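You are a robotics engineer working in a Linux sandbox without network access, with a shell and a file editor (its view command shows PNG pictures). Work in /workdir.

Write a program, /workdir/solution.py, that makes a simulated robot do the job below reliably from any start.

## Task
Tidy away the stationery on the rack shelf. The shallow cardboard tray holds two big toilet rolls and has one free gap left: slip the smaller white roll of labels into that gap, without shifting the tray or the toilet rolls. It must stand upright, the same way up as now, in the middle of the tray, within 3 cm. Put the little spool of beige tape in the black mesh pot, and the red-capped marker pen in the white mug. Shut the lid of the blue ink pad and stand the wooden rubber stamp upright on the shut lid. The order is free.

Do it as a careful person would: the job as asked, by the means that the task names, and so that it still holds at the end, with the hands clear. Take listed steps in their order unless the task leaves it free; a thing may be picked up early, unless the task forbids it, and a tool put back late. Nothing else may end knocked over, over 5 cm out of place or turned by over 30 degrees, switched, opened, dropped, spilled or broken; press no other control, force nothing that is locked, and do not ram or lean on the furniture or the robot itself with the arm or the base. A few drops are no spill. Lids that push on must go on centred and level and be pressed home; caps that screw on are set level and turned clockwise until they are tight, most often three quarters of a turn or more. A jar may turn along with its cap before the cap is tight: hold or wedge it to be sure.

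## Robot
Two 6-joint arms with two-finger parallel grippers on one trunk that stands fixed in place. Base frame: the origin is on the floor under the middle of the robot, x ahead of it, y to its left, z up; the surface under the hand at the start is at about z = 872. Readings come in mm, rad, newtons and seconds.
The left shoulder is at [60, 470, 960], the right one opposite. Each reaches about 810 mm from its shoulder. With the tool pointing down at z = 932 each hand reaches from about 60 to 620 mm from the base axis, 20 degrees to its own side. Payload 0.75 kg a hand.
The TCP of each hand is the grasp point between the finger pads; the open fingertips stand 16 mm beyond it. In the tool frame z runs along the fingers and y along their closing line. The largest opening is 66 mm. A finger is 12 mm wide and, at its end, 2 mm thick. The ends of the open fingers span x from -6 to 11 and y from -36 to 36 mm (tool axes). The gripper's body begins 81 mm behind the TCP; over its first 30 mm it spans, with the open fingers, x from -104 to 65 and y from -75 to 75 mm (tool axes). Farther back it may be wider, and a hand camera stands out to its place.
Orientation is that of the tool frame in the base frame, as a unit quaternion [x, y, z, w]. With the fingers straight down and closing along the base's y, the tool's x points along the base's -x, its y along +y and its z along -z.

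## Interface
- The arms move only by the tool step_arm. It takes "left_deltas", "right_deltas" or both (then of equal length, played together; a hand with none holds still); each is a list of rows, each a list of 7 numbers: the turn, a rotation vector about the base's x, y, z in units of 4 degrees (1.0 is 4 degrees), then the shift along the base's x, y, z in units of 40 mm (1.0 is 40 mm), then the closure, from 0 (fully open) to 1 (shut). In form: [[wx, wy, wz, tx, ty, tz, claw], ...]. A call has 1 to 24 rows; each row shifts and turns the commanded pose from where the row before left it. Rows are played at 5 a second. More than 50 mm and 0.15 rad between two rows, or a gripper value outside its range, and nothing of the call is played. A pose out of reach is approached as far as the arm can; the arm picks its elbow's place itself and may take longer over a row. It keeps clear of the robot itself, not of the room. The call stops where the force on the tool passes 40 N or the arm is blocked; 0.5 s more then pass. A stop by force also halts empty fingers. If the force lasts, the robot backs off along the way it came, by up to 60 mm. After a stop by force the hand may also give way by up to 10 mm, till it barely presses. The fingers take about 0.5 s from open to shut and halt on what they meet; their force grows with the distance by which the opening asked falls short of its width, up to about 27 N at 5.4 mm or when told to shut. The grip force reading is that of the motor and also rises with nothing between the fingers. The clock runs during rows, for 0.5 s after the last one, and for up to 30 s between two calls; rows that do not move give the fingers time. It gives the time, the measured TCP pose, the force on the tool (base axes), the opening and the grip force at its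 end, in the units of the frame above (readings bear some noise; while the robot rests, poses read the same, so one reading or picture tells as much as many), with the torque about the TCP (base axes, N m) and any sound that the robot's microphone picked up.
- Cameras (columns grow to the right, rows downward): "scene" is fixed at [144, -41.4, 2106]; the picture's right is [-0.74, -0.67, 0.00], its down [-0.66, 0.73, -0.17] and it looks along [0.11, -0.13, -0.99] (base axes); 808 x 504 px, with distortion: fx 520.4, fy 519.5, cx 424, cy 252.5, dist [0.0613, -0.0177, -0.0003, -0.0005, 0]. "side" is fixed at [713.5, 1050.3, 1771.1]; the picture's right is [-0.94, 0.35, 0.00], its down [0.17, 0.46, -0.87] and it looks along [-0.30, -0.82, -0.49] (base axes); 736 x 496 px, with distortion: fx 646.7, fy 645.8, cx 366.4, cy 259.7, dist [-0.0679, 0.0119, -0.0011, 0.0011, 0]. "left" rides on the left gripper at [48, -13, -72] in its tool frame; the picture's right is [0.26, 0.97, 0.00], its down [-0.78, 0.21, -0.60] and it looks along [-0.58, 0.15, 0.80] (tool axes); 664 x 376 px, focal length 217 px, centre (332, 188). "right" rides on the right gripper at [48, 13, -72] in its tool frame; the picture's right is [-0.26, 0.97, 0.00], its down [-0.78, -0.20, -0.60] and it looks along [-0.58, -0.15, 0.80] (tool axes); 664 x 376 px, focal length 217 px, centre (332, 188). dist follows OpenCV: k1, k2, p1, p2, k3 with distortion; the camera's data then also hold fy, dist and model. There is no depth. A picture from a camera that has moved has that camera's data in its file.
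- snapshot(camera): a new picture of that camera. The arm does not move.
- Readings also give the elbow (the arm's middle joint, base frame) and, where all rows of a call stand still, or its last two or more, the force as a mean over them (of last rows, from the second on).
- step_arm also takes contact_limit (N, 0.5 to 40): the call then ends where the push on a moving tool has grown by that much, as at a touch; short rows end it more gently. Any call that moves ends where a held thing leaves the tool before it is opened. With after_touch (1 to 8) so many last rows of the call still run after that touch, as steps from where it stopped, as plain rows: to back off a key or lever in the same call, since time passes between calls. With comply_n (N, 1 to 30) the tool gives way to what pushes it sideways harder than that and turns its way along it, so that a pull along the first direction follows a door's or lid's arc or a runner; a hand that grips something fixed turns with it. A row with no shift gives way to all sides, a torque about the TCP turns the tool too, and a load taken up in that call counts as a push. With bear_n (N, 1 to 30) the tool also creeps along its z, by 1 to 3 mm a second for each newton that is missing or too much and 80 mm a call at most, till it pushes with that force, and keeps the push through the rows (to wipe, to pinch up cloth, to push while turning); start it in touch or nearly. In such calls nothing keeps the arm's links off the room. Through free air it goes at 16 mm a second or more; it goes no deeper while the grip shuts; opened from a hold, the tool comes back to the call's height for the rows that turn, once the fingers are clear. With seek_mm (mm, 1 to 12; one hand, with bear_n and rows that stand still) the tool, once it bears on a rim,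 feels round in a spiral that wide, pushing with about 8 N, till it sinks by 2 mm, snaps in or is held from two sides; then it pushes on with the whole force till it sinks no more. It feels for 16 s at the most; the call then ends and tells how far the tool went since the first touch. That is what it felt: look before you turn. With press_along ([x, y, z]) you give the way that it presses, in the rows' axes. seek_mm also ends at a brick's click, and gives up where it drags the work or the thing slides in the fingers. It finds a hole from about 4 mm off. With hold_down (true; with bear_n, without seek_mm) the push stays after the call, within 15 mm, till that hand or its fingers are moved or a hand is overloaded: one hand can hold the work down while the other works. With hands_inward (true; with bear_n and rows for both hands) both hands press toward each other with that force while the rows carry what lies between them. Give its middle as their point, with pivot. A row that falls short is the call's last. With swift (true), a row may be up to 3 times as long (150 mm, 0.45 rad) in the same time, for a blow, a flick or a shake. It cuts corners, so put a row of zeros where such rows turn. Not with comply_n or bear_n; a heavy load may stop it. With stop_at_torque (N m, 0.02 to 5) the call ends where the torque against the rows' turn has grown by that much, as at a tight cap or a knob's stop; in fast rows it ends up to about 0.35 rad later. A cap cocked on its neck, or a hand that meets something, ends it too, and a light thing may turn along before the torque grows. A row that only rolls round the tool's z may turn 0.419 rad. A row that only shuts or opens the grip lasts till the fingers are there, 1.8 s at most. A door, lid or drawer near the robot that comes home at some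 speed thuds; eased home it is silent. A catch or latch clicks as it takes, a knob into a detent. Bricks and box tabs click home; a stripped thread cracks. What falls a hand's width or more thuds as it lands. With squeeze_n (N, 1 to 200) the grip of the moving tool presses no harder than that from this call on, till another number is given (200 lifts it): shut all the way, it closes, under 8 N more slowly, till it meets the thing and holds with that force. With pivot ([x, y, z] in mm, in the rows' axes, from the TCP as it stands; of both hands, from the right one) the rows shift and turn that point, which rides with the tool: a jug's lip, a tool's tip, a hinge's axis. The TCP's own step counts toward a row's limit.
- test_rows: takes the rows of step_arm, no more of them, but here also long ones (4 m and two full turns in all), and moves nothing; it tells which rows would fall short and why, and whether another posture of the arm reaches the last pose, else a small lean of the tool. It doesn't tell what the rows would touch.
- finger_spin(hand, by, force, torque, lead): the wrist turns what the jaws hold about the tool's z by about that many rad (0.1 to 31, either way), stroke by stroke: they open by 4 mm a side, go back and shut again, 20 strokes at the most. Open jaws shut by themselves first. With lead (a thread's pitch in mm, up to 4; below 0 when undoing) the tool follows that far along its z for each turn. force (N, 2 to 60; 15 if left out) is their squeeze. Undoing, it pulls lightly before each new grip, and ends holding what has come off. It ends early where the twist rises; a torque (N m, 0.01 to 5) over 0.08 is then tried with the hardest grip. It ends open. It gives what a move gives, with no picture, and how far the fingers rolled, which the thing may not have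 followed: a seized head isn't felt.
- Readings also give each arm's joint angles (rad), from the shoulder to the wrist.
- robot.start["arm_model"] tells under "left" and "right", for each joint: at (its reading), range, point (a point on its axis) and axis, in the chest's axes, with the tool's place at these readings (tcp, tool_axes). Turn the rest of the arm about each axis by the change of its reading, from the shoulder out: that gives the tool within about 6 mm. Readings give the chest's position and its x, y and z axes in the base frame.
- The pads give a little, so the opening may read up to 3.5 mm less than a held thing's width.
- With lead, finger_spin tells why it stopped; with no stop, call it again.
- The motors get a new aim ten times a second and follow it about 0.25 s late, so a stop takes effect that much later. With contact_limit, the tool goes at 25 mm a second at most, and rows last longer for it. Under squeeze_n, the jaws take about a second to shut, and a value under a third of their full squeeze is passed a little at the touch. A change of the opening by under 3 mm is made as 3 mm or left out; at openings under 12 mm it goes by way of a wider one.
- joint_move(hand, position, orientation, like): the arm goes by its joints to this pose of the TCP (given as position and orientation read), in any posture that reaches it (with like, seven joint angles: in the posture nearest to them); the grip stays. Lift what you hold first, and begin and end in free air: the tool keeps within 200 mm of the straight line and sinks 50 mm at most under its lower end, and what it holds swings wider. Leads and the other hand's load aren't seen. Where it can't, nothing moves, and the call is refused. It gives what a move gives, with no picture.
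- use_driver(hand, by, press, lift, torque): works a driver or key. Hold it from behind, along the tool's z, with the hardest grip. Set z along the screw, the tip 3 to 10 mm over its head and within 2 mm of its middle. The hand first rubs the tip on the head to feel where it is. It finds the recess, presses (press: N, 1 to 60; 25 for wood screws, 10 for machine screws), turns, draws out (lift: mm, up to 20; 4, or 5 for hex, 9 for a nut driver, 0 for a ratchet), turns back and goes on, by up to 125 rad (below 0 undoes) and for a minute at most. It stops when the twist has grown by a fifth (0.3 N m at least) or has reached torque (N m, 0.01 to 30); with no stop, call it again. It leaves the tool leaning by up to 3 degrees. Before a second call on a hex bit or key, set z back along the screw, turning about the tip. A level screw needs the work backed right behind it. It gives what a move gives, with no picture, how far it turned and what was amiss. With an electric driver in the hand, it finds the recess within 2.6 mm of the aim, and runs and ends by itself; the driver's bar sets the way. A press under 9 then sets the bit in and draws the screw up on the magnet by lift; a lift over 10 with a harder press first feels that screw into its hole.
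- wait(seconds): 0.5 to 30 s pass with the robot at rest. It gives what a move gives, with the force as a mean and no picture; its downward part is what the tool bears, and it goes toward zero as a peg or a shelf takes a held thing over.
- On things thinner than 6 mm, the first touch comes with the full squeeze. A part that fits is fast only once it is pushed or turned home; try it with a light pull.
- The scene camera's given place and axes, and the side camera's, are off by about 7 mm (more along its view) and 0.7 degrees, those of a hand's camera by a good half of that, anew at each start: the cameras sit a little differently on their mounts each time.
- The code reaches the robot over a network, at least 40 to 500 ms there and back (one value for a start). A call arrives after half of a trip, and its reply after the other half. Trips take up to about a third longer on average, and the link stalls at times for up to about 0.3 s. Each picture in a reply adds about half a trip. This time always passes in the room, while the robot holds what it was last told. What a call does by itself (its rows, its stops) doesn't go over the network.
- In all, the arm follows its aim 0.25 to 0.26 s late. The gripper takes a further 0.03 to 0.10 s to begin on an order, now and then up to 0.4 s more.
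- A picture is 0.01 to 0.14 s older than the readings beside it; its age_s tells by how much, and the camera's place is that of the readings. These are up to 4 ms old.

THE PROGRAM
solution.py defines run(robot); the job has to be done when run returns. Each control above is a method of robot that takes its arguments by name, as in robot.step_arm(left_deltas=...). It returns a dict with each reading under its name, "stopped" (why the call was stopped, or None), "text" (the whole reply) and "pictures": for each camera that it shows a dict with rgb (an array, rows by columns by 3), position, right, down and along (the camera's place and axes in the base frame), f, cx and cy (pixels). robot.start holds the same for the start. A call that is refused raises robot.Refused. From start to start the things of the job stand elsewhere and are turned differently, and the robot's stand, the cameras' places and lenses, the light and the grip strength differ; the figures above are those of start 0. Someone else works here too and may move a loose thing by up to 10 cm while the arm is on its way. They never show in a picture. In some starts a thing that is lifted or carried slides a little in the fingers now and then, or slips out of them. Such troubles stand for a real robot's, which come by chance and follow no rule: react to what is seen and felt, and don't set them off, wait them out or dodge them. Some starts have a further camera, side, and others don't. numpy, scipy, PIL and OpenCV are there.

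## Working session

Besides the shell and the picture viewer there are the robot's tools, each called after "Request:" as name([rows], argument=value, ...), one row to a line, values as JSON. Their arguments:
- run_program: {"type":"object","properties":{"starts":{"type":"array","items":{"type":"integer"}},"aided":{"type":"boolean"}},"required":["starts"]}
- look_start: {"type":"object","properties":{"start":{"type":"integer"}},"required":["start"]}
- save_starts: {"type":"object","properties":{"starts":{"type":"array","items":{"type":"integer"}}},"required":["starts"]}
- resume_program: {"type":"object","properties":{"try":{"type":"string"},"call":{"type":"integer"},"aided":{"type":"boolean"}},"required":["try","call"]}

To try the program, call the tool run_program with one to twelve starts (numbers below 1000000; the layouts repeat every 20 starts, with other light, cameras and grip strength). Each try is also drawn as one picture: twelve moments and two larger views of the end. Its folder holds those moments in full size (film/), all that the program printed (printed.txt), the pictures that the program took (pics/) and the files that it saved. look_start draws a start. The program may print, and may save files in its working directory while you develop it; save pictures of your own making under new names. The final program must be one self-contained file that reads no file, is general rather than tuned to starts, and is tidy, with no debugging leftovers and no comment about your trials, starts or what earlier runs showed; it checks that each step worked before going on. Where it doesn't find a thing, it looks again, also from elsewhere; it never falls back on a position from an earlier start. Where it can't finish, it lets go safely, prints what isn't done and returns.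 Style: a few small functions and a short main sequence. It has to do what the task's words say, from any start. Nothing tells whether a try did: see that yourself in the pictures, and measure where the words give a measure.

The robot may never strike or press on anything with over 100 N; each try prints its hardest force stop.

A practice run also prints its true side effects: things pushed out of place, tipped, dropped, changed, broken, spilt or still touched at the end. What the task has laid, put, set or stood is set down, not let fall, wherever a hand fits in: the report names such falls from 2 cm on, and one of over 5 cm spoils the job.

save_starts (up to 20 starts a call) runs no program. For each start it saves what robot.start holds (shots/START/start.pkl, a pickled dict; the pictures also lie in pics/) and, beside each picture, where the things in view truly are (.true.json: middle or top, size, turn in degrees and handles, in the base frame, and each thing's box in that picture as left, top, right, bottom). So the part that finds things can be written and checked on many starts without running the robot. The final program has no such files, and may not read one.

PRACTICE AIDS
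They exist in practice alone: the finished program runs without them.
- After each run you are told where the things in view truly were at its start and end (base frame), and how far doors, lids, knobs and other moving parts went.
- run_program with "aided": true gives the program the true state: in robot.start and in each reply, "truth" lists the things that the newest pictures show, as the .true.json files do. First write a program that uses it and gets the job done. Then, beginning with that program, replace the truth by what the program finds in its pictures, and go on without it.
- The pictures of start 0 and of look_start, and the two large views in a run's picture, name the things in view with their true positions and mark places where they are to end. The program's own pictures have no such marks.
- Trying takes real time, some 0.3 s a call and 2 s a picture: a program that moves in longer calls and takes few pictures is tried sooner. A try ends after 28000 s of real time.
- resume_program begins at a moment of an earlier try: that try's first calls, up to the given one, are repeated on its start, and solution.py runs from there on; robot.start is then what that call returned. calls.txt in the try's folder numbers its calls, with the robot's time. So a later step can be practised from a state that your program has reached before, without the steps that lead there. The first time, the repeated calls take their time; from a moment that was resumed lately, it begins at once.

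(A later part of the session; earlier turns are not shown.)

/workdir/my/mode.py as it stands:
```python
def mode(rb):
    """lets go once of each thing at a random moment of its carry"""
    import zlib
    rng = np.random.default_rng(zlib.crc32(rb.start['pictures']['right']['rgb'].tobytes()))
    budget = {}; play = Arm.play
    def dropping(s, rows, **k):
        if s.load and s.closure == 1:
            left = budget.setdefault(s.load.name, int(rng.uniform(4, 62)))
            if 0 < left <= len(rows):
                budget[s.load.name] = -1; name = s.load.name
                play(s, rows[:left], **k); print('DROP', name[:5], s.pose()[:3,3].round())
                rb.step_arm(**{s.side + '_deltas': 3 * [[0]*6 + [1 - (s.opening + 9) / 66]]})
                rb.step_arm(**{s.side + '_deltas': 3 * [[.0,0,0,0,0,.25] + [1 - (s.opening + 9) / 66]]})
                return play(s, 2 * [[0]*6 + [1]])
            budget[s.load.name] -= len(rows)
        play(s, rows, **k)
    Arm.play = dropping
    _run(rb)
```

```bash
cd /workdir && cat src/e_world.py src/d_arm.py
```

```text
# ---------------------------------------------------------------- the things on the shelf

class World:
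    """The arms and the things, and what the pictures have told about them."""

    FOUND, HINTED, KEPT = 0.76, 0.62, 0.55
    FIT_NOISE = np.diag(np.square([0.3, 0.3, 0.6, 0.3 * DEG, 0.3 * DEG, 0.3 * DEG]))
    HELD = (2, 2, 2, 4, 4, 4)
    LEVELS = (0, 4, 17, 102)
    LOOKOUTS = ((440, -290), (280, -280), (280, -70), (420, -90), (300, -520), (490, -540), (310, 130), (430, 130),
                (200, 40), (200, -200), (210, -420), (230, -660), (400, -660), (560, -400), (520, -140))

    def __init__(self, robot):
        self.belief, self.view = Filter(), None
        self.arms = self.right, self.left = Arm(robot, 'right', self.belief), Arm(robot, 'left', self.belief)
        self.working, self.full_sweeps = self.right, 0
        self.rolls = [toilet_roll(), toilet_roll()]
        self.labels, self.tape, self.pot, self.mug = label_roll(), tape_spool(), pen_pot(), mug()
        self.pen, self.stamp, self.pad = marker_pen(), rubber_stamp(), ink_pad()
        self.tray, self.rack, self.pad_place = cardboard_tray(), rack(), None
        self.things = [*self.rolls, self.pad, self.labels, self.mug, self.pot, self.tape, self.pen, self.stamp]
        for thing in self.things:
            thing.slot = self.belief.add(np.zeros((6, 6)))

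    def pose(self, thing):
        if thing is self.tray:
            a, b = sorted((self.pose(roll)[:3, 3] for roll in self.rolls), key=lambda place: place[1])
            return frame((a + b) / 2, about_z(np.arctan2(b[1] - a[1], b[0] - a[0])))
        pose = moved(thing.base, self.belief.mean[thing.slot])
        return thing.holder.pose() @ pose if thing.holder else pose

    def expect(self, thing, pose, sigma, holder=None):
        """Start afresh on a thing's pose, given in the holder's frame if it has one."""
        thing.base, thing.holder, thing.missing = pose, holder, False
        self.belief.fade(thing.slot, 0, np.multiply(sigma, (1, 1, 1, DEG, DEG, DEG)))

    def doubt(self, thing, sigma):
        """Allow for a thing having been nudged."""
        turn = sigma * DEG if thing.key else 0
        self.belief.cov[thing.slot, thing.slot] += np.diag(np.square([sigma, sigma, 0, 0, 0, turn]))

    def scene(self, without=(), seen_from=np.eye(4)):
        known = [thing for thing in self.things if not thing.missing]
        known += [self.tray] if all(roll.base is not None for roll in self.rolls) else []
        return [(thing, np.linalg.inv(seen_from) @ self.pose(thing)) for thing in known if thing not in without]

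    def outline(self, thing, camera):
        return Outline(self.view, thing, np.linalg.inv(camera) @ self.pose(thing), self.scene([thing], camera))

    def fit(self, arm, thing, start, least, in_view):
        """Fit a thing from the pose `start` on. A fit with the support and the share in view asked is taken in,
        and these two are returned."""
        def relative():
            return np.linalg.inv(arm.camera()) @ self.pose(thing)
        jacobian = self.belief.jacobian(relative, (arm.offsets, arm.drift, arm.mount, thing.slot))
        spread = jacobian @ self.belief.cov @ jacobian.T + self.FIT_NOISE
        others = self.scene([thing], arm.camera())
        twist, information = fit_outline(self.view, thing, relative(), spread, others, start)
        (support,), (share,) = Outline(self.view, thing, moved(relative(), twist), others).support()
        if support < least * thing.clarity or share < in_view or twist @ np.linalg.solve(spread, twist) > 30:
            return None
        self.belief.update(jacobian, spread, twist, information)
        return support / thing.clarity, share

    def track(self, arm, thing, shifts):
        """Look for a thing at small shifts from where it is expected."""
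        camera = arm.camera()
        shifts = shifts @ camera[:3, :3]
        support, share = self.outline(thing, camera).support(shifts)
        best = shifts[np.argmax(support * (share > 0.25) - 0.004 * np.linalg.norm(shifts, axis=1))]
        return bool(self.fit(arm, thing, shifted(np.linalg.inv(camera) @ self.pose(thing), best), self.KEPT, 0.25))

    def free_spots(self, thing, area):
        """Patches of the places in an area where a thing could rest: on the shelf or, once moved, on other things."""
        others = [(other, np.linalg.inv(pose)) for other, pose in self.scene([thing])
                  if not other.holder and not (other is self.tray and thing in self.rolls)]

        def clearance(points, things):
            return np.min([np.full(len(points), 99), *(other.distance(placed(to, points)) for other, to in things)], 0)
        steps = box(np.arange(-22.5, 23, 3), np.arange(-22.5, 23, 3), [0])
        levels = SHELF + np.array(self.LEVELS if thing.handled else [0])
        for tile in box(*(np.arange(low + 24, high + 24, 48) for low, high in area.T), levels):
            spots = tile + steps
            if tile[2] > SHELF:
                spots = spots[clearance(spots - 2.5 * UP, [pair for pair in others if not pair[0].hollow]) < 0]
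            if len(spots):
                spots = spots[(clearance(spots + 9 * UP, others) > 3) & (clearance(spots + 2 * UP, others) > 0)]
            if len(spots):
                yield spots

    def candidates(self, arm, thing, patches, rest, yaws):
        """The best supported poses of a thing on patches of places."""
        to_camera, found = np.linalg.inv(arm.camera()), []
        others = self.scene([thing], arm.camera())
        for spots in patches:
            keys = placed(to_camera, spots + placed(rest, (thing.key or thing.parts[0].centre[2]) * UP))
            tints, keep = (values[0] for values in self.view.at(self.view.pixels(keys)[None]))
            keep &= np.linalg.norm(keys, axis=1) < 480
            if thing.key:
                keep &= likeness(tints - tint(STEEL), thing.parts[0].tint - tint(STEEL)) > 0.8
            for yaw in yaws if keep.any() else ():
                pose = to_camera @ frame(spots.mean(0), about_z(yaw)) @ rest
                shifts = (spots[keep] - spots.mean(0)) @ to_camera[:3, :3].T
                support, share = Outline(self.view, thing, pose, others).support(shifts, 2.5)
                scores = support * np.clip(share / 0.3 - 1.2, 0, 1)
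                found.append((scores.max(), shifted(pose, shifts[scores.argmax()])))
        return [pose for score, pose in sorted(found, key=lambda item: -item[0])[:3] if score > 0.35 * thing.clarity]

    def search(self, arm, thing, radius=None):
        """Look for a thing all over the shelf, or within a radius of its last place, and take the best fit.

        Doubtful fits are kept as hints."""
        def state():
            return thing.parts, thing.base, thing.missing, self.belief.mean.copy(), self.belief.cov.copy()
        before, fits, known = state(), [(0, state())], thing.base is not None
        last = self.pose(thing) if known else np.eye(4)
        unmoved = [] if thing.missing else [np.linalg.inv(arm.camera()) @ last]
        patches = list(self.free_spots(thing, last[:2, 3] + [[-radius], [radius]] if radius else WORK_AREA))
        for parts, rest, yaws in thing.rests if known else thing.rests[:1]:
            thing.parts = parts
            sigma = (50, 50, 0.3, 0.1, 0.1, 30 if thing.key else 0) if rest[2, 2] == 1 else (50, 50, 5, 10, 10, 30)
            for pose in unmoved + self.candidates(arm, thing, patches, rest, heading_of(last) + np.array(yaws) * DEG):
                thing.parts = parts
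                self.expect(thing, arm.camera() @ pose, sigma)
                support, share = self.fit(arm, thing, pose, self.HINTED, 0.4) or (0, 0)
                if support > self.FOUND and share > 0.6:
                    fits.append((support, state()))
                elif support:
                    thing.hints.append((support * min(share, 0.7), parts, self.pose(thing), sigma))
                thing.parts, thing.base, thing.missing, self.belief.mean[:], self.belief.cov[:] = before
        support, best = max(fits, key=lambda fit: fit[0])
        thing.parts, thing.base, thing.missing, self.belief.mean[:], self.belief.cov[:] = best
        return support > 0

    def look(self, arm):
        """Take a picture. Returns the things that it shows, and those that it should show but does not."""
        self.view, shown, absent = arm.view(), [], []
        span = np.arange(-12, 12.1, 1.5)
        if arm.calibrations < 3 and arm.opening > arm.WIDE - 1:
            arm.calibrations += self.track(arm, arm.fingers, box(span, span, span))
        self.view.cover([placed(np.linalg.inv(arm.lens()), hull) for hull in finger_hulls(arm.opening)])
        if arm.load:
            self.expect(arm.load, np.linalg.inv(arm.grasp()), self.HELD, arm)
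        for thing in sorted(self.things, key=lambda thing: (thing.missing, not thing.holder)):
            if thing.stowed or thing.holder not in (None, arm):
                continue
            if thing.missing:
                shown += [thing] if self.search(arm, thing) else []
                continue
            (support,), (share,) = self.outline(thing, arm.camera()).support()
            shifts = box(span[::2], span[::2], span[::2]) if thing.holder else box(span, span, [0])
            if share > 0.25 and self.track(arm, thing, shifts):
                shown.append(thing)
            elif share > 0.4 and not thing.holder:
                if self.search(arm, thing, 140):
                    shown.append(thing)
                elif support < 0.25 * thing.clarity:
                    absent.append(thing)
        if self.pad_place is None and self.pad in shown:
            self.pad_place = self.pose(self.pad)
        return shown, absent

    def watch(self, arm, thing, planned):
        """Look, and give up an approach if the thing is no longer where the plan has it.

        If it is missed again at a place where it has since been found, the view is to blame."""
        self.doubt(thing, 1)
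        absent, place = self.look(arm)[1], planned[:3, 3]
        if thing in absent and all(np.linalg.norm(place - earlier) > 12 for earlier in thing.missed_at):
            thing.missed_at.append(place)
            raise Setback(f'the {thing.name} is not to be seen')
        if np.linalg.norm(between(planned, self.pose(thing)) * (1, 1, 1, 60, 60, 60)) > 16:
            raise Setback(f'the {thing.name} has moved')

    def distance(self, arm, thing):
        return np.linalg.norm(self.pose(thing)[:3, 3] - arm.chain.shoulder)

    def use(self, arm):
        """Make room for an arm by sending the other one home."""
        if arm is not self.working:
            self.working.travel(self.working.home)
        self.working = arm
        return arm

    def sweep(self, things):
        """Look from place after place until none of the things is missing; at last, go by the best hints."""
        places, slant = np.array(self.LOOKOUTS), (0.25, -0.25, 0.7)[self.full_sweeps % 3]
        for thing in things:
            thing.hints.clear()
        if things[0].base is not None:
            places = places[np.argsort(np.linalg.norm(places + (20, 0) - self.pose(things[0])[:2, 3], axis=1))]
        for x, y in places:
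            if not any(thing.missing for thing in things):
                return
            arm = self.use(self.left if y > 0 else self.right)
            arm.travel(frame((x, y, SHELF + 245), tool_axes(-slant if y > 0 else slant)))
            self.look(arm)
        self.full_sweeps += 1
        for thing in things:
            if thing.missing and thing.hints:
                _, thing.parts, pose, sigma = max(thing.hints, key=lambda hint: hint[0])
                self.expect(thing, pose, sigma)
        if any(thing.missing for thing in things):
            raise Lost('not found: ' + ', '.join(thing.name for thing in things if thing.missing))

    def viewpoints(self, arm, thing):
        """Poses from which the hand's camera has a close and free view of a thing, the best first."""
        place, rated = self.pose(thing)[:3, 3], []
        self.view.cover([placed(np.linalg.inv(arm.lens()), hull) for hull in finger_hulls(arm.opening)])
        x, y, _ = place - arm.chain.shoulder
        held = arm.load and np.linalg.inv(arm.lens()) @ np.linalg.inv(arm.grasp())
        for turn, shift in product((0, -0.7, 0.7), box((-60, -20, 20, 60), (-70, 0, 70), (170, 205))):
            axes = tool_axes(np.arctan2(y, x) + turn)
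            pose = arm.aloft(frame(place + axes @ shift * (1, 1, -1), axes))
            camera, joints = pose @ arm.lens(), arm.solve(pose)
            others = self.scene([thing, arm.load], camera) + ([(arm.load, held)] if arm.load else [])
            relative = np.linalg.inv(camera) @ self.pose(thing)
            share = Outline(self.view, thing, relative, others).support()[1][0]
            slant = np.hypot(*(camera[:2, 3] - place[:2]))
            if abs(pose[1, 3] + 115) < 585 and (joints == joints.clip(*Chain.RANGE)).all():
                rated.append((share - slant / 700 - 0.02 * np.abs(joints - arm.joints).sum(), pose))
        return [pose for _, pose in sorted(rated, key=lambda item: -item[0])]

    def inspect(self, thing):
        """Make sure of a thing's place by a look from close by; returns the arm that looked."""
        self.doubt(thing, 4)
        for choice in (0, 5, 12, 0):
            self.sweep([thing])
            arm = self.use(min(self.arms, key=lambda arm: (not arm.load, self.distance(arm, thing))))
            poses = self.viewpoints(arm, thing)
            if poses:
                arm.travel(poses[min(choice, len(poses) - 1)])
                if thing in self.look(arm)[0]:
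                    return arm
            thing.missing = choice > 0
        raise Setback(f'no clear view of the {thing.name}')


class Arm:
    """An arm that is asked for true poses: it allows for its joints' offsets and dead bands."""

    OFFSETS = np.array([1.5, 1.5, 2, 4, 4, 4]) * DEG
    DRIFT = np.array([2, 2, 2, 0.35 * DEG, 0.35 * DEG, 0.35 * DEG])
    MOUNT = np.array([4, 4, 4, 0.3 * DEG, 0.3 * DEG, 0.3 * DEG])
    WIDE, ALOFT = 66.0, SHELF + 125

    def __init__(self, robot, side, belief):
        self.robot, self.side, self.belief = robot, side, belief
        model, chest = robot.start['arm_model'][side], np.array(robot.start['chest position'])
        self.chain = Chain(model, chest)
        tool = frame(chest + model['tcp'], Rotation.from_matrix(np.transpose(model['tool_axes'])).as_matrix())
        self.nominal_mount = np.linalg.inv(tool) @ camera_pose(robot.start['pictures'][side])
        self.home = frame(self.chain.shoulder + (230, 0, 190), tool_axes(0))
        self.joints, self.opening = self.chain.joints(tool), robot.start[side + '_grip_width']
        self.wind_up, self.closure, self.calibrations, self.load = np.zeros(6), 0.0, 0, None
        self.offsets = belief.add(self.offset_spread())
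        self.drift, self.mount = belief.add(np.diag(self.DRIFT ** 2)), belief.add(np.diag(self.MOUNT ** 2))
        hulls = finger_hulls(self.opening)
        self.fingers = Thing('fingers', [Part(c, INK, lined=i < 2) for i, c in enumerate(hulls[:4])], 1.1)
        self.fingers.base, self.fingers.slot, self.fingers.holder = np.eye(4), belief.add(np.zeros((6, 6))), self

    def offset_spread(self):
        """The joints may be off by degrees, but in such a way that the TCP stays within millimetres."""
        working = np.array([0, 0.4, 1.2, 0, 1.5, 0])
        levers = np.array([between(self.chain.pose(working), self.chain.pose(working + step))[:3] / 1e-3
                           for step in 1e-3 * np.eye(6)])
        return np.linalg.inv(np.diag(self.OFFSETS ** -2) + levers @ levers.T / 4 ** 2)

    def pose(self, joints=None):
        joints = self.joints if joints is None else joints
        return moved(self.chain.pose(joints + self.belief.mean[self.offsets]), self.belief.mean[self.drift])

    def solve(self, pose):
        return self.chain.joints(moved(pose, -self.belief.mean[self.drift])) - self.belief.mean[self.offsets]

    def lens(self):
        """The camera's pose in the tool frame."""
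        return moved(self.nominal_mount, self.belief.mean[self.mount])

    def camera(self):
        return self.pose() @ self.lens()

    def grasp(self):
        """The tool's pose in the frame of the thing that it holds."""
        return np.linalg.inv(moved(self.load.base, self.belief.mean[self.load.slot]))

    def note(self, reading):
        """Take in a new reading of the tool's pose."""
        travel = np.linalg.norm(between(self.chain.pose(self.joints), reading) * (1, 1, 1, 150, 150, 150))
        self.belief.fade(self.drift, np.exp(-travel / 250), self.DRIFT)
        self.joints = self.chain.joints(reading)

    def view(self):
        picture = self.robot.snapshot(camera=self.side)['pictures'][self.side]
        self.note(camera_pose(picture) @ np.linalg.inv(self.nominal_mount))
        return View(picture)

    def play(self, rows, **options):
        for first in range(0, len(rows), 24):
            try:
                reply = self.robot.step_arm(**{self.side + '_deltas': rows[first:first + 24]}, **options)
            except self.robot.Refused as refusal:
                raise Setback(refusal) from None
            axes = Rotation.from_quat(reply[self.side + '_orientation']).as_matrix()
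            self.note(frame(reply[self.side + '_position'], axes))
            self.opening = reply[self.side + '_grip_width']
            if reply['stopped']:
                self.wind_up = np.zeros(6)
            if self.load and self.closure == 1 and self.opening < 2.5:
                lost, self.load = self.load, None
                lost.base, lost.holder, lost.missing = self.pose() @ lost.base, None, True
                raise Setback(f'the {lost.name} has slipped out of the fingers')
            if reply['stopped']:
                raise Setback(reply['stopped'])

    def follow(self, poses):
        """Pass through poses; each joint's command leads it by its dead band."""
        rows, aim = [], self.chain.pose(self.joints + self.wind_up)
        targets = np.array([self.solve(pose) for pose in poses])
        changes = np.diff([self.joints, *targets], axis=0)
        if np.abs(changes).max() > 1:
            raise Setback('the way would flip the wrist')
        for joints, change in zip(targets, changes):
            low, high = self.chain.dead_band(joints)
            self.wind_up = np.clip(self.wind_up + change * (high - low) / (0.08 * DEG), low, high)
            twist = between(aim, self.chain.pose(joints + self.wind_up))
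            count = int(max(np.linalg.norm(twist[:3]) / 42, np.linalg.norm(twist[3:]) / 0.14)) + 1
            rows += count * [[*(twist[3:] / (4 * DEG * count)), *(twist[:3] / (40 * count)), self.closure]]
            aim = moved(aim, twist)
        self.play(rows + [[0, 0, 0, 0, 0, 0, self.closure]])

    def grip(self, opening):
        """Set the fingers; a stop by force halts them, so they are then told again."""
        self.closure = 1 - opening / self.WIDE
        rows = 2 * [[0, 0, 0, 0, 0, 0, self.closure]]
        if not succeeds(self.play, rows):
            self.play(rows)

    def line(self, goal, pace=20):
        """Go straight, by `pace` mm a row."""
        start = self.pose()
        twist = between(start, goal)
        count = int(np.linalg.norm(twist * (1, 1, 1, 150, 150, 150)) / pace) + 1
        self.follow([self.chain.within_reach(moved(start, twist * (k + 1) / count)) for k in range(count)])

    def settle(self, goal, pace=20, tolerance=1.3, limits=(10, 5, 5)):
        """Go straight, then take up what the joints' friction has left, more gently after an overshoot.

        A move that falls short by its limit has met something. A stretched arm is less exact."""
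        aim = goal
        for limit in limits:
            way = unit(between(self.pose(), aim)[:3])
            self.line(aim, pace)
            miss, short = between(self.pose(), goal)[:3], between(self.pose(), aim)[:3] @ way
            exactness = np.sin(min(self.joints[2] + Chain.BEND[2], np.pi / 2))
            if np.linalg.norm(miss) * exactness < tolerance:
                break
            if short * exactness > limit:
                raise Setback('something holds the hand up')
            aim = goal if short > 0 else shifted(goal, -0.3 * miss)

    def land(self, goal):
        """Come down to a pose; the last millimetres are the most exact when they are gone separately."""
        self.settle(shifted(goal, 15 * UP), 20, 2)
        self.line(shifted(goal, 6 * UP), 6)
        self.settle(goal, 4)

    def outer_points(self):
        points = [*finger_hulls(self.opening), box((-113, 61), (-28, 28), [-90]), box((-37, 29), (-75, 75), [-70])]
        if self.load:
            points.append(placed(np.linalg.inv(self.grasp()), np.vstack(self.load.hulls())))
        return np.vstack(points)

    def aloft(self, pose):
        """The pose, raised till hand and load pass over everything on the shelf."""
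        points = self.outer_points()
        for _ in range(3):
            pose = self.chain.within_reach(shifted(pose, max(self.ALOFT - placed(pose, points)[:, 2].min(), 0) * UP))
        return pose

    def travel(self, goal):
        """Rise, then swing over to the place above the goal."""
        if self.aloft(self.pose())[2, 3] > self.pose()[2, 3] + 8:
            self.line(self.aloft(self.pose()))
        end = self.solve(self.aloft(goal))
        count = int(np.abs((end - self.joints) / (0.06, 0.07, 0.1, 0.12, 0.12, 0.13)).max() + 0.9)
        if count:
            self.follow([self.aloft(self.pose(joints)) for joints in np.linspace(self.joints, end, count + 1)[1:]])

    def withdraw(self):
        """Rise clear of everything and open the fingers wide."""
        self.travel(self.pose())
        if self.closure:
            self.grip(self.WIDE)

    def back_off(self):
        """Let go of whatever the fingers may have caught, and only then withdraw."""
        if self.closure == 1:
            succeeds(self.grip, self.opening + 12)
        for _ in range(2):
            if succeeds(self.withdraw):
                break
```

```bash
cd /workdir && cat src/a_shapes.py src/b1_vision.py
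```

```text
"""Tidy the stationery on the rack shelf.

Each thing is a small 3-D model whose outlines are fitted to the hand cameras' pictures. One Kalman
filter holds the places of the things and the errors of the arms, so moves are planned in true
coordinates. Lengths are in mm, poses are 4 x 4 matrices.
"""
from dataclasses import dataclass
from itertools import product

import cv2
import numpy as np
from scipy.linalg import block_diag
from scipy.optimize import differential_evolution
from scipy.spatial import ConvexHull
from scipy.spatial.transform import Rotation

SHELF = 872.0
WORK_AREA = np.array([(160, -760), (735, 330)])
UP = np.array([0.0, 0.0, 1.0])
DEG = np.pi / 180


# ---------------------------------------------------------------- geometry

def spin(vector):
    return cv2.Rodrigues(np.asarray(vector, float))[0]


def about_x(angle):
    return spin((angle, 0, 0))


def about_y(angle):
    return spin((0, angle, 0))


def about_z(angle):
    return spin((0, 0, angle))


def frame(position=(0, 0, 0), axes=np.eye(3)):
    pose = np.eye(4)
    pose[:3, :3], pose[:3, 3] = axes, position
    return pose


def placed(pose, points):
    return np.asarray(points, float) @ pose[:3, :3].T + pose[:3, 3]


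def shifted(pose, shift):
    return frame(pose[:3, 3] + shift, pose[:3, :3])


def heading_of(pose):
    return np.arctan2(pose[1, 0], pose[0, 0])


def between(start, goal):
    """Shift and rotation vector that lead from one pose to the other."""
    turn = Rotation.from_matrix(goal[:3, :3] @ start[:3, :3].T).as_rotvec()
    return np.r_[goal[:3, 3] - start[:3, 3], turn]


def moved(pose, twist):
    return frame(pose[:3, 3] + twist[:3], spin(twist[3:]) @ pose[:3, :3])


def unit(vector):
    return vector / (np.linalg.norm(vector, axis=-1, keepdims=True) + 1e-9)


def box(xs, ys, zs):
    """All combinations of the coordinates: the corners of a box, or a grid."""
    return np.array(list(product(xs, ys, zs)), float)


def lathe(*rings, count=40):
    """Corners of a round body given as (radius, height) rings."""
    angles = np.arange(count) * 2 * np.pi / count
    return np.array([(r * np.cos(a), r * np.sin(a), z) for r, z in rings for a in angles])


def disc(radius, top):
    return lathe((radius, top - 0.2), (radius, top))


def rod(radius, start, end):
    """Corners of a round rod that lies on the shelf along x."""
    return lathe((radius, start), (radius, end), count=20)[:, ::-1] + (0, 0, PEN_AXIS)


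def skin(hulls, spacing):
    """Points all over the surfaces of convex bodies."""
    weights = np.array([(i, j, 14 - i - j) for i in range(15) for j in range(15 - i)]) / 14
    points = np.vstack([*hulls, *((weights @ c[ConvexHull(c).simplices]).reshape(-1, 3) for c in hulls)])
    return points[np.unique(points // spacing, axis=0, return_index=True)[1]]


# ---------------------------------------------------------------- models

def tint(rgb):
    """Log brightness, yellowness and redness; their differences hardly depend on the light."""
    mix = np.float32([[0.13, 0.5, 1.0], [0.13, 0.5, -1.0], [0.13, -1.0, 0.0]])
    return np.log(np.asarray(rgb, np.float32) + 20) @ mix


STEEL, PAPER, GREY, BLACK = (110, 120, 127), (170, 173, 171), (94, 96, 93), (46, 47, 50)
CORE, CARD, WOOD, BEIGE = (45, 37, 27), (83, 69, 51), (120, 101, 80), (149, 140, 104)
RED, BLUE, INK = (131, 61, 61), (27, 37, 73), (24, 25, 28)
PEN_AXIS, ANY_YAW = 8.75, range(0, 360, 15)
PEN_ENDS = frame((-23, 0, PEN_AXIS), about_y(90 * DEG)), frame((110.6, 0, PEN_AXIS), about_y(-90 * DEG))
SHUT, UPRIGHT, OPEN, FLAT = 0, 88, 100, 180


class Part:
    """A convex piece of a thing. A clear part hides nothing; an unlined one shows no outline of its own."""

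    def __init__(self, corners, colour, clear=False, lined=True):
        self.corners, self.tint, self.clear, self.lined = corners, tint(colour), clear, lined
        self.planes = np.unique(ConvexHull(corners).equations.round(4), axis=0)
        self.centre = corners.mean(0)
        self.reach = np.linalg.norm(corners - self.centre, axis=1).max()

    def depth(self, eye, rays):
        """How far along each ray the part is met; infinite for a miss."""
        depths, aim = np.full(len(rays), np.inf), self.centre - eye
        close = (rays @ aim) ** 2 > (aim @ aim - self.reach ** 2) * np.einsum('ij,ij->i', rays, rays)
        if close.any():
            slope = self.planes[:, :3] @ rays[close].T + 1e-9
            crossing = -(self.planes[:, :3] @ eye + self.planes[:, 3])[:, None] / slope
            near = np.where(slope < 0, crossing, 0).max(0)
            depths[close] = np.where(near < np.where(slope > 0, crossing, np.inf).min(0), near, np.inf)
        return depths


class Thing:
    """A rigid model with its origin on the shelf.

    `clarity` is the support that a picture of it usually gives. A thing that is not round has `yaws` to try,
    and its first part's colour at the height `key`. Once disturbed, it may have come to rest otherwise:
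    `upsets` lists the parts, pose and yaws for that. `solids` and `hollow` tell where a hand cannot go."""

    def __init__(self, name, parts, clarity=0.8, yaws=(0,), key=None, upsets=(), solids=None, hollow=None):
        self.name, self.parts, self.clarity, self.key = name, parts, clarity, key
        self.rests, self.solids, self.hollow = [(parts, np.eye(4), yaws), *upsets], solids, hollow
        self.base = self.slot = self.holder = None
        self.missing, self.handled, self.stowed = True, False, False
        self.hints, self.missed_at = [], []

    def hulls(self):
        return [part.corners for part in self.solids or self.parts]

    def distance(self, points):
        """Distance of points, given in the thing's frame, from its material."""
        gaps = np.min([(p.planes[:, :3] @ points.T + p.planes[:, 3:]).max(0) for p in self.solids or self.parts], 0)
        if self.hollow:
            radius, floor = self.hollow
            gaps = np.maximum(gaps, np.minimum(radius - np.hypot(*points[:, :2].T), points[:, 2] - floor))
        return gaps


def toilet_roll():
    body = Part(lathe((56, 4), (56, 100), (55.4, 101.8)), PAPER)
    floor = Part(lathe((88, 0), (88, 4), count=12), CARD, lined=False)
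    return Thing('toilet roll', [body, Part(disc(20.3, 102), CORE), floor], 0.68, solids=[body])


def label_roll():
    parts = [Part(lathe((33.2, 0), (33.2, 51.8)), PAPER), Part(disc(11.6, 52), CORE)]
    return Thing('label roll', parts, 0.75, upsets=[(parts, frame(13.5 * UP, about_x(24 * DEG)), ANY_YAW[::2])])


def tape_spool():
    pin = Part(lathe((3.9, 0), (3.9, 42), count=12), PAPER)
    parts = [Part(lathe((25, 11), (25, 30.6)), BEIGE), Part(disc(12.9, 31), PAPER), pin]
    return Thing('tape spool', parts, 0.82, upsets=[(parts, frame((0, 14, 1.8), about_x(27.5 * DEG)), ANY_YAW)])


def pen_pot():
    foot, rim = Part(lathe((39.6, 0), (39.6, 9)), BLACK), Part(lathe((40.1, 91.5), (40.1, 98)), BLACK, clear=True)
    with_margin = Part(lathe((40, 0), (52, 70), (52, 98)), BLACK)
    return Thing('mesh pot', [foot, rim], 0.62, solids=[with_margin], hollow=(37.5, 5))


def mug():
    body = Part(lathe((35, 0), (38, 6), (39.4, 94.8)), PAPER)
    any_handle = Part(lathe((50, 20), (77, 45), (77, 70), (60, 86), count=16), PAPER)
    return Thing('mug', [body, Part(disc(35.7, 95), GREY)], 0.52, solids=[body, any_handle], hollow=(34.5, 10))


def marker_pen():
    """The origin is under the middle of the cap, and x points to the tail."""
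    parts = [Part(rod(8.6, -23, 24.4), RED), Part(rod(8.25, 24.4, 103.4), PAPER), Part(rod(8, 103.4, 110.6), RED)]
    yaws = range(0, 360, 5)
    propped = frame(5 * UP, about_y(-14 * DEG)), frame(27 * UP, about_y(14 * DEG))
    return Thing('marker pen', parts, yaws=yaws, key=PEN_AXIS, upsets=[(parts, rest, yaws) for rest in propped])


def rubber_stamp():
    block = np.vstack([box((-30.2, 30.2), (-14.3, 14.3), (3, 15.5)), box((-29, 29), (-13, 13), [17])])
    knob = lathe((7.6, 38), (13, 51), (15.2, 57), (15.5, 62), (14.5, 67.5), (11, 72.5), (4.6, 76.8), count=20)
    neck = lathe((7, 17), (7.6, 38), count=12)
    parts = [Part(corners, WOOD) for corners in (block, knob, neck)]
    toppled = (frame((0, 62, 14.3), about_x(89 * DEG)), frame((0, 59, -4), about_x(71 * DEG)),
               frame((-59, 0, 34), about_y(108 * DEG)))
    return Thing('stamp', parts, yaws=ANY_YAW[:12], key=62, upsets=[(parts, rest, ANY_YAW) for rest in toppled])


def lid_frame(angle):
    """The ink pad's hinge runs along x; the shut lid points from it along -y."""
    return frame((0, 36, 9), about_x(-angle * DEG))


PAD_FORMS = {angle: [Part(box((-54.5, 54.5), (-36, 36), (0, 8.5)), BLUE),
                     Part(placed(lid_frame(angle), box((-54.5, 54.5), (-71.7, 0.5), (0, 7))), BLUE)]
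             for angle in (SHUT, UPRIGHT, OPEN, FLAT)}


def ink_pad():
    upsets = [(PAD_FORMS[angle], np.eye(4), range(-48, 49, 8)) for angle in (SHUT, UPRIGHT, FLAT)]
    return Thing('ink pad', PAD_FORMS[OPEN], yaws=range(0, 360, 8), key=9, upsets=upsets)


def cardboard_tray():
    walls = [box(xs, ys, (0, 30)) for xs, ys in (((-150, 150), (-80, -77)), ((-150, 150), (77, 80)),
                                                 ((-150, -147), (-80, 80)), ((147, 150), (-80, 80)))]
    return Thing('tray', [Part(c, CARD) for c in walls + [box((-150, 150), (-80, 80), (0, 4))]])


def rack():
    """The goods at the back of the shelf and the rack's sides."""
    zones = (((635, 900), (-400, 500), (0, 108)), ((550, 900), (130, 500), (0, 108)),
             ((100, 900), (-900, -765), (0, 400)), ((100, 900), (535, 700), (0, 400)))
    return Thing('rack', [Part(box(*zone), STEEL) for zone in zones])


def finger_hulls(opening):
    """The tips, shafts and roots of the two fingers, in the tool frame."""
    sections = [(16, (0.4, 10.2), (-0.45, 1.15)), (-6, (-7.4, 14.7), (1.7, 10.6)), (-27, (-20, 20), (3.5, 21)),
                (-42, (-27, 29), (4.5, 25)), (-60, (-20, 24), (5.5, 27))]
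    return [np.vstack([box(xs, side * (opening / 2 + np.array(ys)), [z]) for z, xs, ys in sections[a:b]])
            for a, b in ((0, 2), (1, 3), (2, 5)) for side in (-1, 1)]


def gripper_skin(opening):
    """Points on the fingers, their carriage and rail, the motor, the cameras and the wrist."""
    carriage = box((-20, 20), (-opening / 2 - 26, opening / 2 + 26), (-82, -60))
    body = [box((-37, 29), (-75, 75), (-96, -70)), box((-113, 12), (-28, 28), (-130, -90)),
            box((40, 61), (-21, 21), (-92, -71))]
    wrist = box((-42, 42), (-42, 42), (-240, -127))
    return np.vstack([skin(finger_hulls(opening), 6), skin([carriage, *body], 12), skin([wrist], 25)])


# ---------------------------------------------------------------- pictures

class View:
    """A hand camera's picture. All points and poses given to it are in the camera's frame."""

    def __init__(self, picture):
        tints = cv2.GaussianBlur(tint(picture['rgb']), (0, 0), 0.7)
        self.image = np.dstack([tints, np.ones_like(tints[..., 0])])
        self.focal, self.centre = picture['f'], np.array([picture['cx'], picture['cy']]) - 0.5

    def pixels(self, points):
        return points[..., :2] / np.maximum(points[..., 2:], 3) * self.focal + self.centre

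    def rays(self, pixels):
        return np.c_[(pixels - self.centre) / self.focal, np.ones(len(pixels))]

    def cover(self, hulls):
        free = np.ones(self.image.shape[:2], np.uint8)
        for corners in hulls:
            cv2.fillConvexPoly(free, cv2.convexHull(self.pixels(corners).astype(np.int32)), 0)
        self.image[..., 3] = cv2.erode(free, np.ones((5, 5)))

    def at(self, pixels):
        """The tints at these pixels, and whether they are in free view."""
        values = cv2.remap(self.image, pixels.astype(np.float32), None, cv2.INTER_LINEAR)
        return values[..., :3], values[..., 3] > 0.99

    def contrast(self, pixels, normals, width):
        (inside, free), (outside, also_free) = self.at(pixels - width * normals), self.at(pixels + width * normals)
        return inside - outside, free & also_free

    def area(self, corners, colour):
        """How many square mm of a colour show within the outline of a convex body."""
        region = np.zeros(self.image.shape[:2], np.uint8)
        cv2.fillConvexPoly(region, cv2.convexHull(self.pixels(corners).astype(np.int32)), 1)
        hues = self.image[region * self.image[..., 3] > 0][:, 1:3] - tint(STEEL)[1:]
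        count = np.sum(likeness(hues, (tint(colour) - tint(STEEL))[1:]) > 0.85)
        return count * (corners[:, 2].mean() / self.focal) ** 2


def likeness(seen, expected):
    """1 for equal contrasts, 0 for unrelated ones, -1 for opposite ones."""
    size = np.einsum('...i,...i', seen, seen) + np.einsum('...i,...i', expected, expected)
    return 2 * np.einsum('...i,...i', seen, expected) / (size + 0.001)


def first_hits(rays, scene):
    """The depth and the tint of the first opaque part on each ray."""
    nearest, tints = np.full(len(rays), np.inf), np.tile(tint(STEEL), (len(rays), 1))
    for thing, pose in scene:
        eye, local = -pose[:3, 3] @ pose[:3, :3], rays @ pose[:3, :3]
        for part in thing.parts:
            if not part.clear:
                depth = part.depth(eye, local)
                tints[depth < nearest] = part.tint
                nearest = np.minimum(nearest, depth)
    return nearest, tints


def silhouette(view, corners, spacing=3.0):
    """Points along the outline of a convex body, and the outline's outward normals in the picture."""
    order = cv2.convexHull(view.pixels(corners).astype(np.float32), returnPoints=False).ravel()
    ring = corners[np.r_[order, order[0]]]
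    lengths = np.r_[0, np.cumsum(np.linalg.norm(np.diff(ring, axis=0), axis=1))]
    stations = np.arange(spacing / 2, lengths[-1], spacing)
    points = np.stack([np.interp(stations, lengths, column) for column in ring.T], 1)
    along = unit(np.diff(view.pixels(ring), axis=0))[np.searchsorted(lengths, stations) - 1]
    return points, along[:, ::-1] * (1, -1)


class Outline:
    """The edges that a thing would show at a pose, among other things."""

    def __init__(self, view, thing, pose, others=()):
        parts = [part for part in thing.parts if part.lined]
        pieces = [silhouette(view, placed(pose, part.corners)) for part in parts]
        points, normals = (np.vstack(column) for column in zip(*pieces))
        tints = np.repeat([part.tint for part in parts], [len(p) for p, _ in pieces], 0)
        outside = view.rays(view.pixels(points) + 0.8 * normals)
        depth, behind = first_hits(outside, [(thing, pose)])
        own = (depth > points[:, 2] - 3) & (np.abs(tints - behind).sum(1) > 0.03)
        self.size = max(own.sum(), 1)
        depth, behind = first_hits(outside[own], [(thing, pose), *others])
        shown = (depth > points[own, 2] - 3) & (points[own, 2] > 15)
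        self.view, self.points, self.normals = view, points[own][shown], normals[own][shown]
        self.contrasts = (tints[own] - behind)[shown]

    def support(self, shifts=np.zeros((1, 3)), width=2.0):
        """For each shift: how well the picture bears the outline out, and the share of it in view."""
        if not len(self.points):
            return np.zeros((2, len(shifts)))
        width = np.hypot(width, 0.8 * self.view.focal / self.points[:, 2:])
        seen, free = self.view.contrast(self.view.pixels(self.points + shifts[:, None]), self.normals, width)
        count, match = free.sum(1), likeness(seen, self.contrasts)
        return (match * np.abs(match) * free).sum(1) / (count + 0.05 * self.size), count / self.size

    def offsets(self, reach):
        """How many pixels along its normal each point's edge lies, and how far that can be trusted."""
        steps = np.arange(-reach - 1, reach + 1.1, 0.5)
        normals = self.normals[:, None]
        pixels = self.view.pixels(self.points)[:, None] + steps[:, None] * normals
        slope = np.linalg.norm(self.view.contrast(pixels, normals, 0.7)[0] * (2, 1, 1), axis=2)
        seen, free = self.view.contrast(pixels, normals, 1.8)
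        before, here, after = slope[:, :-2], slope[:, 1:-1], slope[:, 2:]
        quality = (likeness(seen, self.contrasts[:, None]).clip(0) + 0.3) * np.minimum(slope / 0.12, 1) * free
        quality = quality[:, 1:-1] * (here >= before) * (here > after)
        best = np.arange(len(quality)), np.argmax(quality * np.exp(-0.5 * (steps[1:-1] / reach) ** 2), 1)
        fine = 0.25 * (before - after)[best] / np.minimum((before - 2 * here + after)[best], -1e-6)
        return steps[1:-1][best[1]] + np.clip(fine, -0.5, 0.5), quality[best] / 1.3

    def gradients(self, origin):
        """Pixels that each point moves along its normal for a twist of the thing about `origin`."""
        depth = self.points[:, 2:]
        slant = -(self.normals * self.points[:, :2]).sum(1, keepdims=True) / depth
        by_shift = np.c_[self.normals, slant] * self.view.focal / depth
        return np.c_[by_shift, np.cross(self.points - origin, by_shift)]


def fit_outline(view, thing, pose, spread, others, start):
    """Fit a thing's pose, expected at `pose` with covariance `spread`, from `start` on.

    Returns the twist from `pose` to the fit and the information that the picture gives about it."""
    twist, information = between(pose, start), np.zeros((6, 6))
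    for reach in (7, 5, 3, 2, 2):
        now = moved(pose, twist)
        outline = Outline(view, thing, now, others)
        if len(outline.points) < 8:
            break
        (offsets, trust), gradients = outline.offsets(reach), outline.gradients(now[:3, 3])
        offsets = offsets + gradients @ twist
        noise = np.hypot(1.2, 0.8 * view.focal / outline.points[:, 2])
        for scale in (1, 0.5, 0.3):
            weights = trust / noise ** 2 / (1 + ((offsets - gradients @ twist) / (scale * reach)) ** 2)
            information = gradients.T @ (gradients * weights[:, None])
            twist = np.linalg.solve(np.eye(6) + spread @ information, spread @ gradients.T @ (weights * offsets))
    return twist, information
```

```bash
cd /workdir && cat dbg_tail.py at.py pm2.py; ls runs | tail -22
```

```text
# ======================= development only =======================
import pickle as _pk, time as _tm, builtins as _bi
np.set_printoptions(precision=1, suppress=True, linewidth=220)
_LOG, _FOCUS, _SUM, _LOOKS = [], [], [], []
_F = open('dbg.txt', 'w')
def _p(*a): _bi.print(*a, file=_F, flush=True)
def print(*a):
    _p('>>>', *a); _SUM.append(f'[{_RB.n}] ' + ' '.join(map(str, a)).replace('setback: ', '').replace('the force on the tool passed its limit ', '')[:70])
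_NAMES = {'label roll': 'label roll', 'tape spool': 'tape roll on its spool', 'mesh pot': 'pen pot', 'mug': 'mug', 'marker pen': 'marker pen', 'stamp': 'rubber stamp', 'ink pad': 'ink pad', 'toilet roll': 'toilet roll'}
class _Rob:
    def __init__(s, r): s.r = r; s.start = r.start; s.Refused = r.Refused; s.n = 0; s.truth = None; s.t = 0
    def step_arm(s, **k):
        s.n += 1; r = s.r.step_arm(**k); s.t = r['time']; s.last = r
        _LOG.append(('step', k, r))
        extra = [l for l in r['text'].split('\n') if not l.startswith(('time', 'left_', 'right_', 'chest', 'left joints', 'right joints', 'truth', 'stops so far'))]
        if extra: _p(f'   [{s.n}] t={s.t}', ' | '.join(extra)[:260])
        return r
    def snapshot(s, camera):
        s.n += 1; r = s.r.snapshot(camera=camera); s.truth = r.get('truth'); s.pic = r['pictures'][camera]
        _LOG.append(('snap', camera, r)); return r
def _overlay(w, arm, shown):
    im = np.ascontiguousarray(arm.robot.pic['rgb'][:, :, ::-1]); v = w.view
    for t, p in w.scene((), arm.camera()):
        o = Outline(v, t, p, w.scene([t], arm.camera()))
        if len(o.points):
            for u in v.pixels(o.points):
                if abs(u).max() < 3000: cv2.circle(im, tuple(np.round(u).astype(int)), 0, (0, 255, 0) if t in shown else (0, 0, 255), -1)
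    cv2.putText(im, str(arm.robot.n), (4, 370), 0, .7, (0, 255, 255), 2)
    cv2.imwrite(f'ov_{arm.robot.n:03d}.jpg', im, [cv2.IMWRITE_JPEG_QUALITY, 92])
_look = World.look
def look(w, arm):
    t0 = _tm.time(); shown, absent = _look(w, arm); rb = arm.robot; out = []
    for t in shown + absent:
        sup, sh = w.outline(t, arm.camera()).support()
        out.append(f"{'' if t in shown else '!'}{t.name[:4]} {sup[0]:.2f}/{sh[0]:.1f}".replace('0.', '.') + (f'@{lid_angle(w)}' if t is w.pad else ''))
    _p(f'[{rb.n}] {arm.side[0]}{arm.calibrations} {arm.pose()[:3,3].round()} w{arm.opening:.0f} {_tm.time()-t0:.0f}s:', ' '.join(out))
    out = []
    for t in _FOCUS if rb.truth else ():
        c = [x for x in rb.truth if x['name'] == _NAMES[t.name]]
        if c and t.base is not None:
            P = w.pose(t); mid = placed(P, {'marker pen': (43.8, 0, 9), 'stamp': (0, 0, 39), 'tape spool': (0, 0, 21), 'label roll': (0, 0, 26), 'mesh pot': (0, 0, 49), 'mug': (0, 0, 47), 'ink pad': (0, 0, 7), 'toilet roll': (0, 0, 53)}[t.name])
            c = min(c, key=lambda x: np.linalg.norm(x['centre'] - mid)); ce = np.array(c['centre'])
            if t.name == 'mug': ce = ce - about_z(c['yaw'] * DEG)[:, 0] * 19
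            out.append(f"{t.name[:4]} {ce.round()} tilt {c.get('tilt')}/{np.degrees(np.arccos(min(P[2,2],1))):.0f} err {mid-ce}")
    if out: _p('        T', ' | '.join(out))
    _LOOKS.append(dict(n=rb.n,side=arm.side,joints=[a.joints.copy() for a in w.arms],opening=arm.opening,load=arm.load and w.things.index(arm.load),mean=w.belief.mean.copy(),cov=w.belief.cov.copy(),
      things=[(t.base,t.holder and t.holder.side,t.missing,t.stowed,t.handled,[r[0] is t.parts for r in t.rests].index(True)) for t in w.things]))
    _overlay(w, arm, shown); return shown, absent
World.look = look
_choose = Errand.choose
def choose(s):
    _FOCUS[:] = [s.thing, s.target]; t0 = _tm.time(); arm, g, v = _choose(s); P = s.world.pose(s.thing) @ g
    _p(f'== {s.thing.name}: {arm.side} tool z {(P[:3,2]*100).round()} q {np.degrees(arm.solve(P)).round()} ({_tm.time()-t0:.0f}s)'); return arm, g, v
Errand.choose = choose
_min = minimise
def minimise(c, b, *a):
    f, x = _min(c, b, *a); _p(f'      plan {f:.1f}', x.round(2).tolist()); return f, x
_grip = Arm.grip
def grip(s, o, **k):
    _grip(s, o, **k); _p(f"   [{s.robot.n}] grip {o} -> {s.opening}")
Arm.grip = grip
_settle = Arm.settle
def settle(s, g, *a):
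    n = s.robot.n; _settle(s, g, *a); _p(f"   [{s.robot.n}] settle x{s.robot.n-n} err {between(s.chain.within_reach(g), s.pose())[:3]} F{np.round(s.robot.last[s.side+'_wrist_force'])}")
Arm.settle = settle
_area = View.area
def area(s, c, col):
    a = _area(s, c, col); _p(f'      area {a:.0f}'); return a
View.area = area
_run = run
def _mode(rb):
    import os
    if not os.path.exists('/workdir/my/mode.py'): return _run(rb)
    exec(open('/workdir/my/mode.py').read(), globals()); mode(rb)
def run(robot):
    global _RB
    _RB = _Rob(robot); t0 = _tm.time()
    try: _mode(_RB)
    finally:
        _bi.print('; '.join(_SUM)[-700:], '| real', round(_tm.time() - t0))
        _pk.dump((robot.start, _LOG), open('log.pkl', 'wb')); _pk.dump(_LOOKS, open('looks.pkl', 'wb'))
"""looks(run): yields (n, ns, world, arm, truth) with the present source, restored to each logged look"""
import pickle,glob,numpy as np
np.set_printoptions(precision=2, suppress=True, linewidth=200)
ns={}; exec(compile(''.join(open(f).read() for f in sorted(glob.glob('/workdir/src/[a-z]*.py'))),'new','exec'),ns)
def looks(run,want=lambda l:True):
    st,L=pickle.load(open(f'/workdir/runs/{run}/log.pkl','rb'))
    class R: start=st
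    w=ns['World'](R); arms={a.side:a for a in w.arms}
    for l in pickle.load(open(f'/workdir/runs/{run}/looks.pkl','rb')):
        if not want(l): continue
        arm=arms[l['side']]; r=L[l['n']-1][2]
        for a,j in zip(w.arms,l['joints']): a.joints=j; a.load=None
        arm.opening=l['opening']; arm.load=None if l['load'] is None else w.things[l['load']]
        w.belief.mean[:],w.belief.cov[:]=l['mean'],l['cov']
        for t,(base,h,m,s,hd,k) in zip(w.things,l['things']):
            t.base,t.holder,t.missing,t.stowed,t.handled,t.parts=base,arms.get(h),m,s,hd,t.rests[k][0]
        w.view=ns['View'](r['pictures'][arm.side])
        w.view.cover([ns['placed'](np.linalg.inv(arm.lens()),h) for h in ns['finger_hulls'](arm.opening)])
        yield l['n'],w,arm,{t['name']:t for t in r.get('truth') or []}
import sys,re,time
from at import *
for run in sys.argv[1:]:
    N=[];n=None
    for l in open(f'runs/{run}/dbg.txt'):
        m=re.match(r'\[(\d+)\]',l)
        if m: n=int(m[1]); cur=l
        if 'area' in l and 'mug' in cur and 'mesh' not in cur: N.append(n)
    for n,w,arm,T in looks(run,lambda l:l['n'] in N):
        w.inspect=lambda t:arm; w.pen.missing=True
        print(n,'IN' if T.get('marker pen',{}).get('centre',[0,0,0])[2]>920 else 'out',ns['pen_is_in_mug'](w),end=' | ')
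023_start117
023_start118
023_start119
024_start100
024_start105
024_start106
024_start107
024_start108
024_start109
024_start110
024_start111
024_start112
024_start113
024_start114
025_start121
025_start123
025_start126
025_start129
025_start131
025_start134
025_start136
025_start17
```

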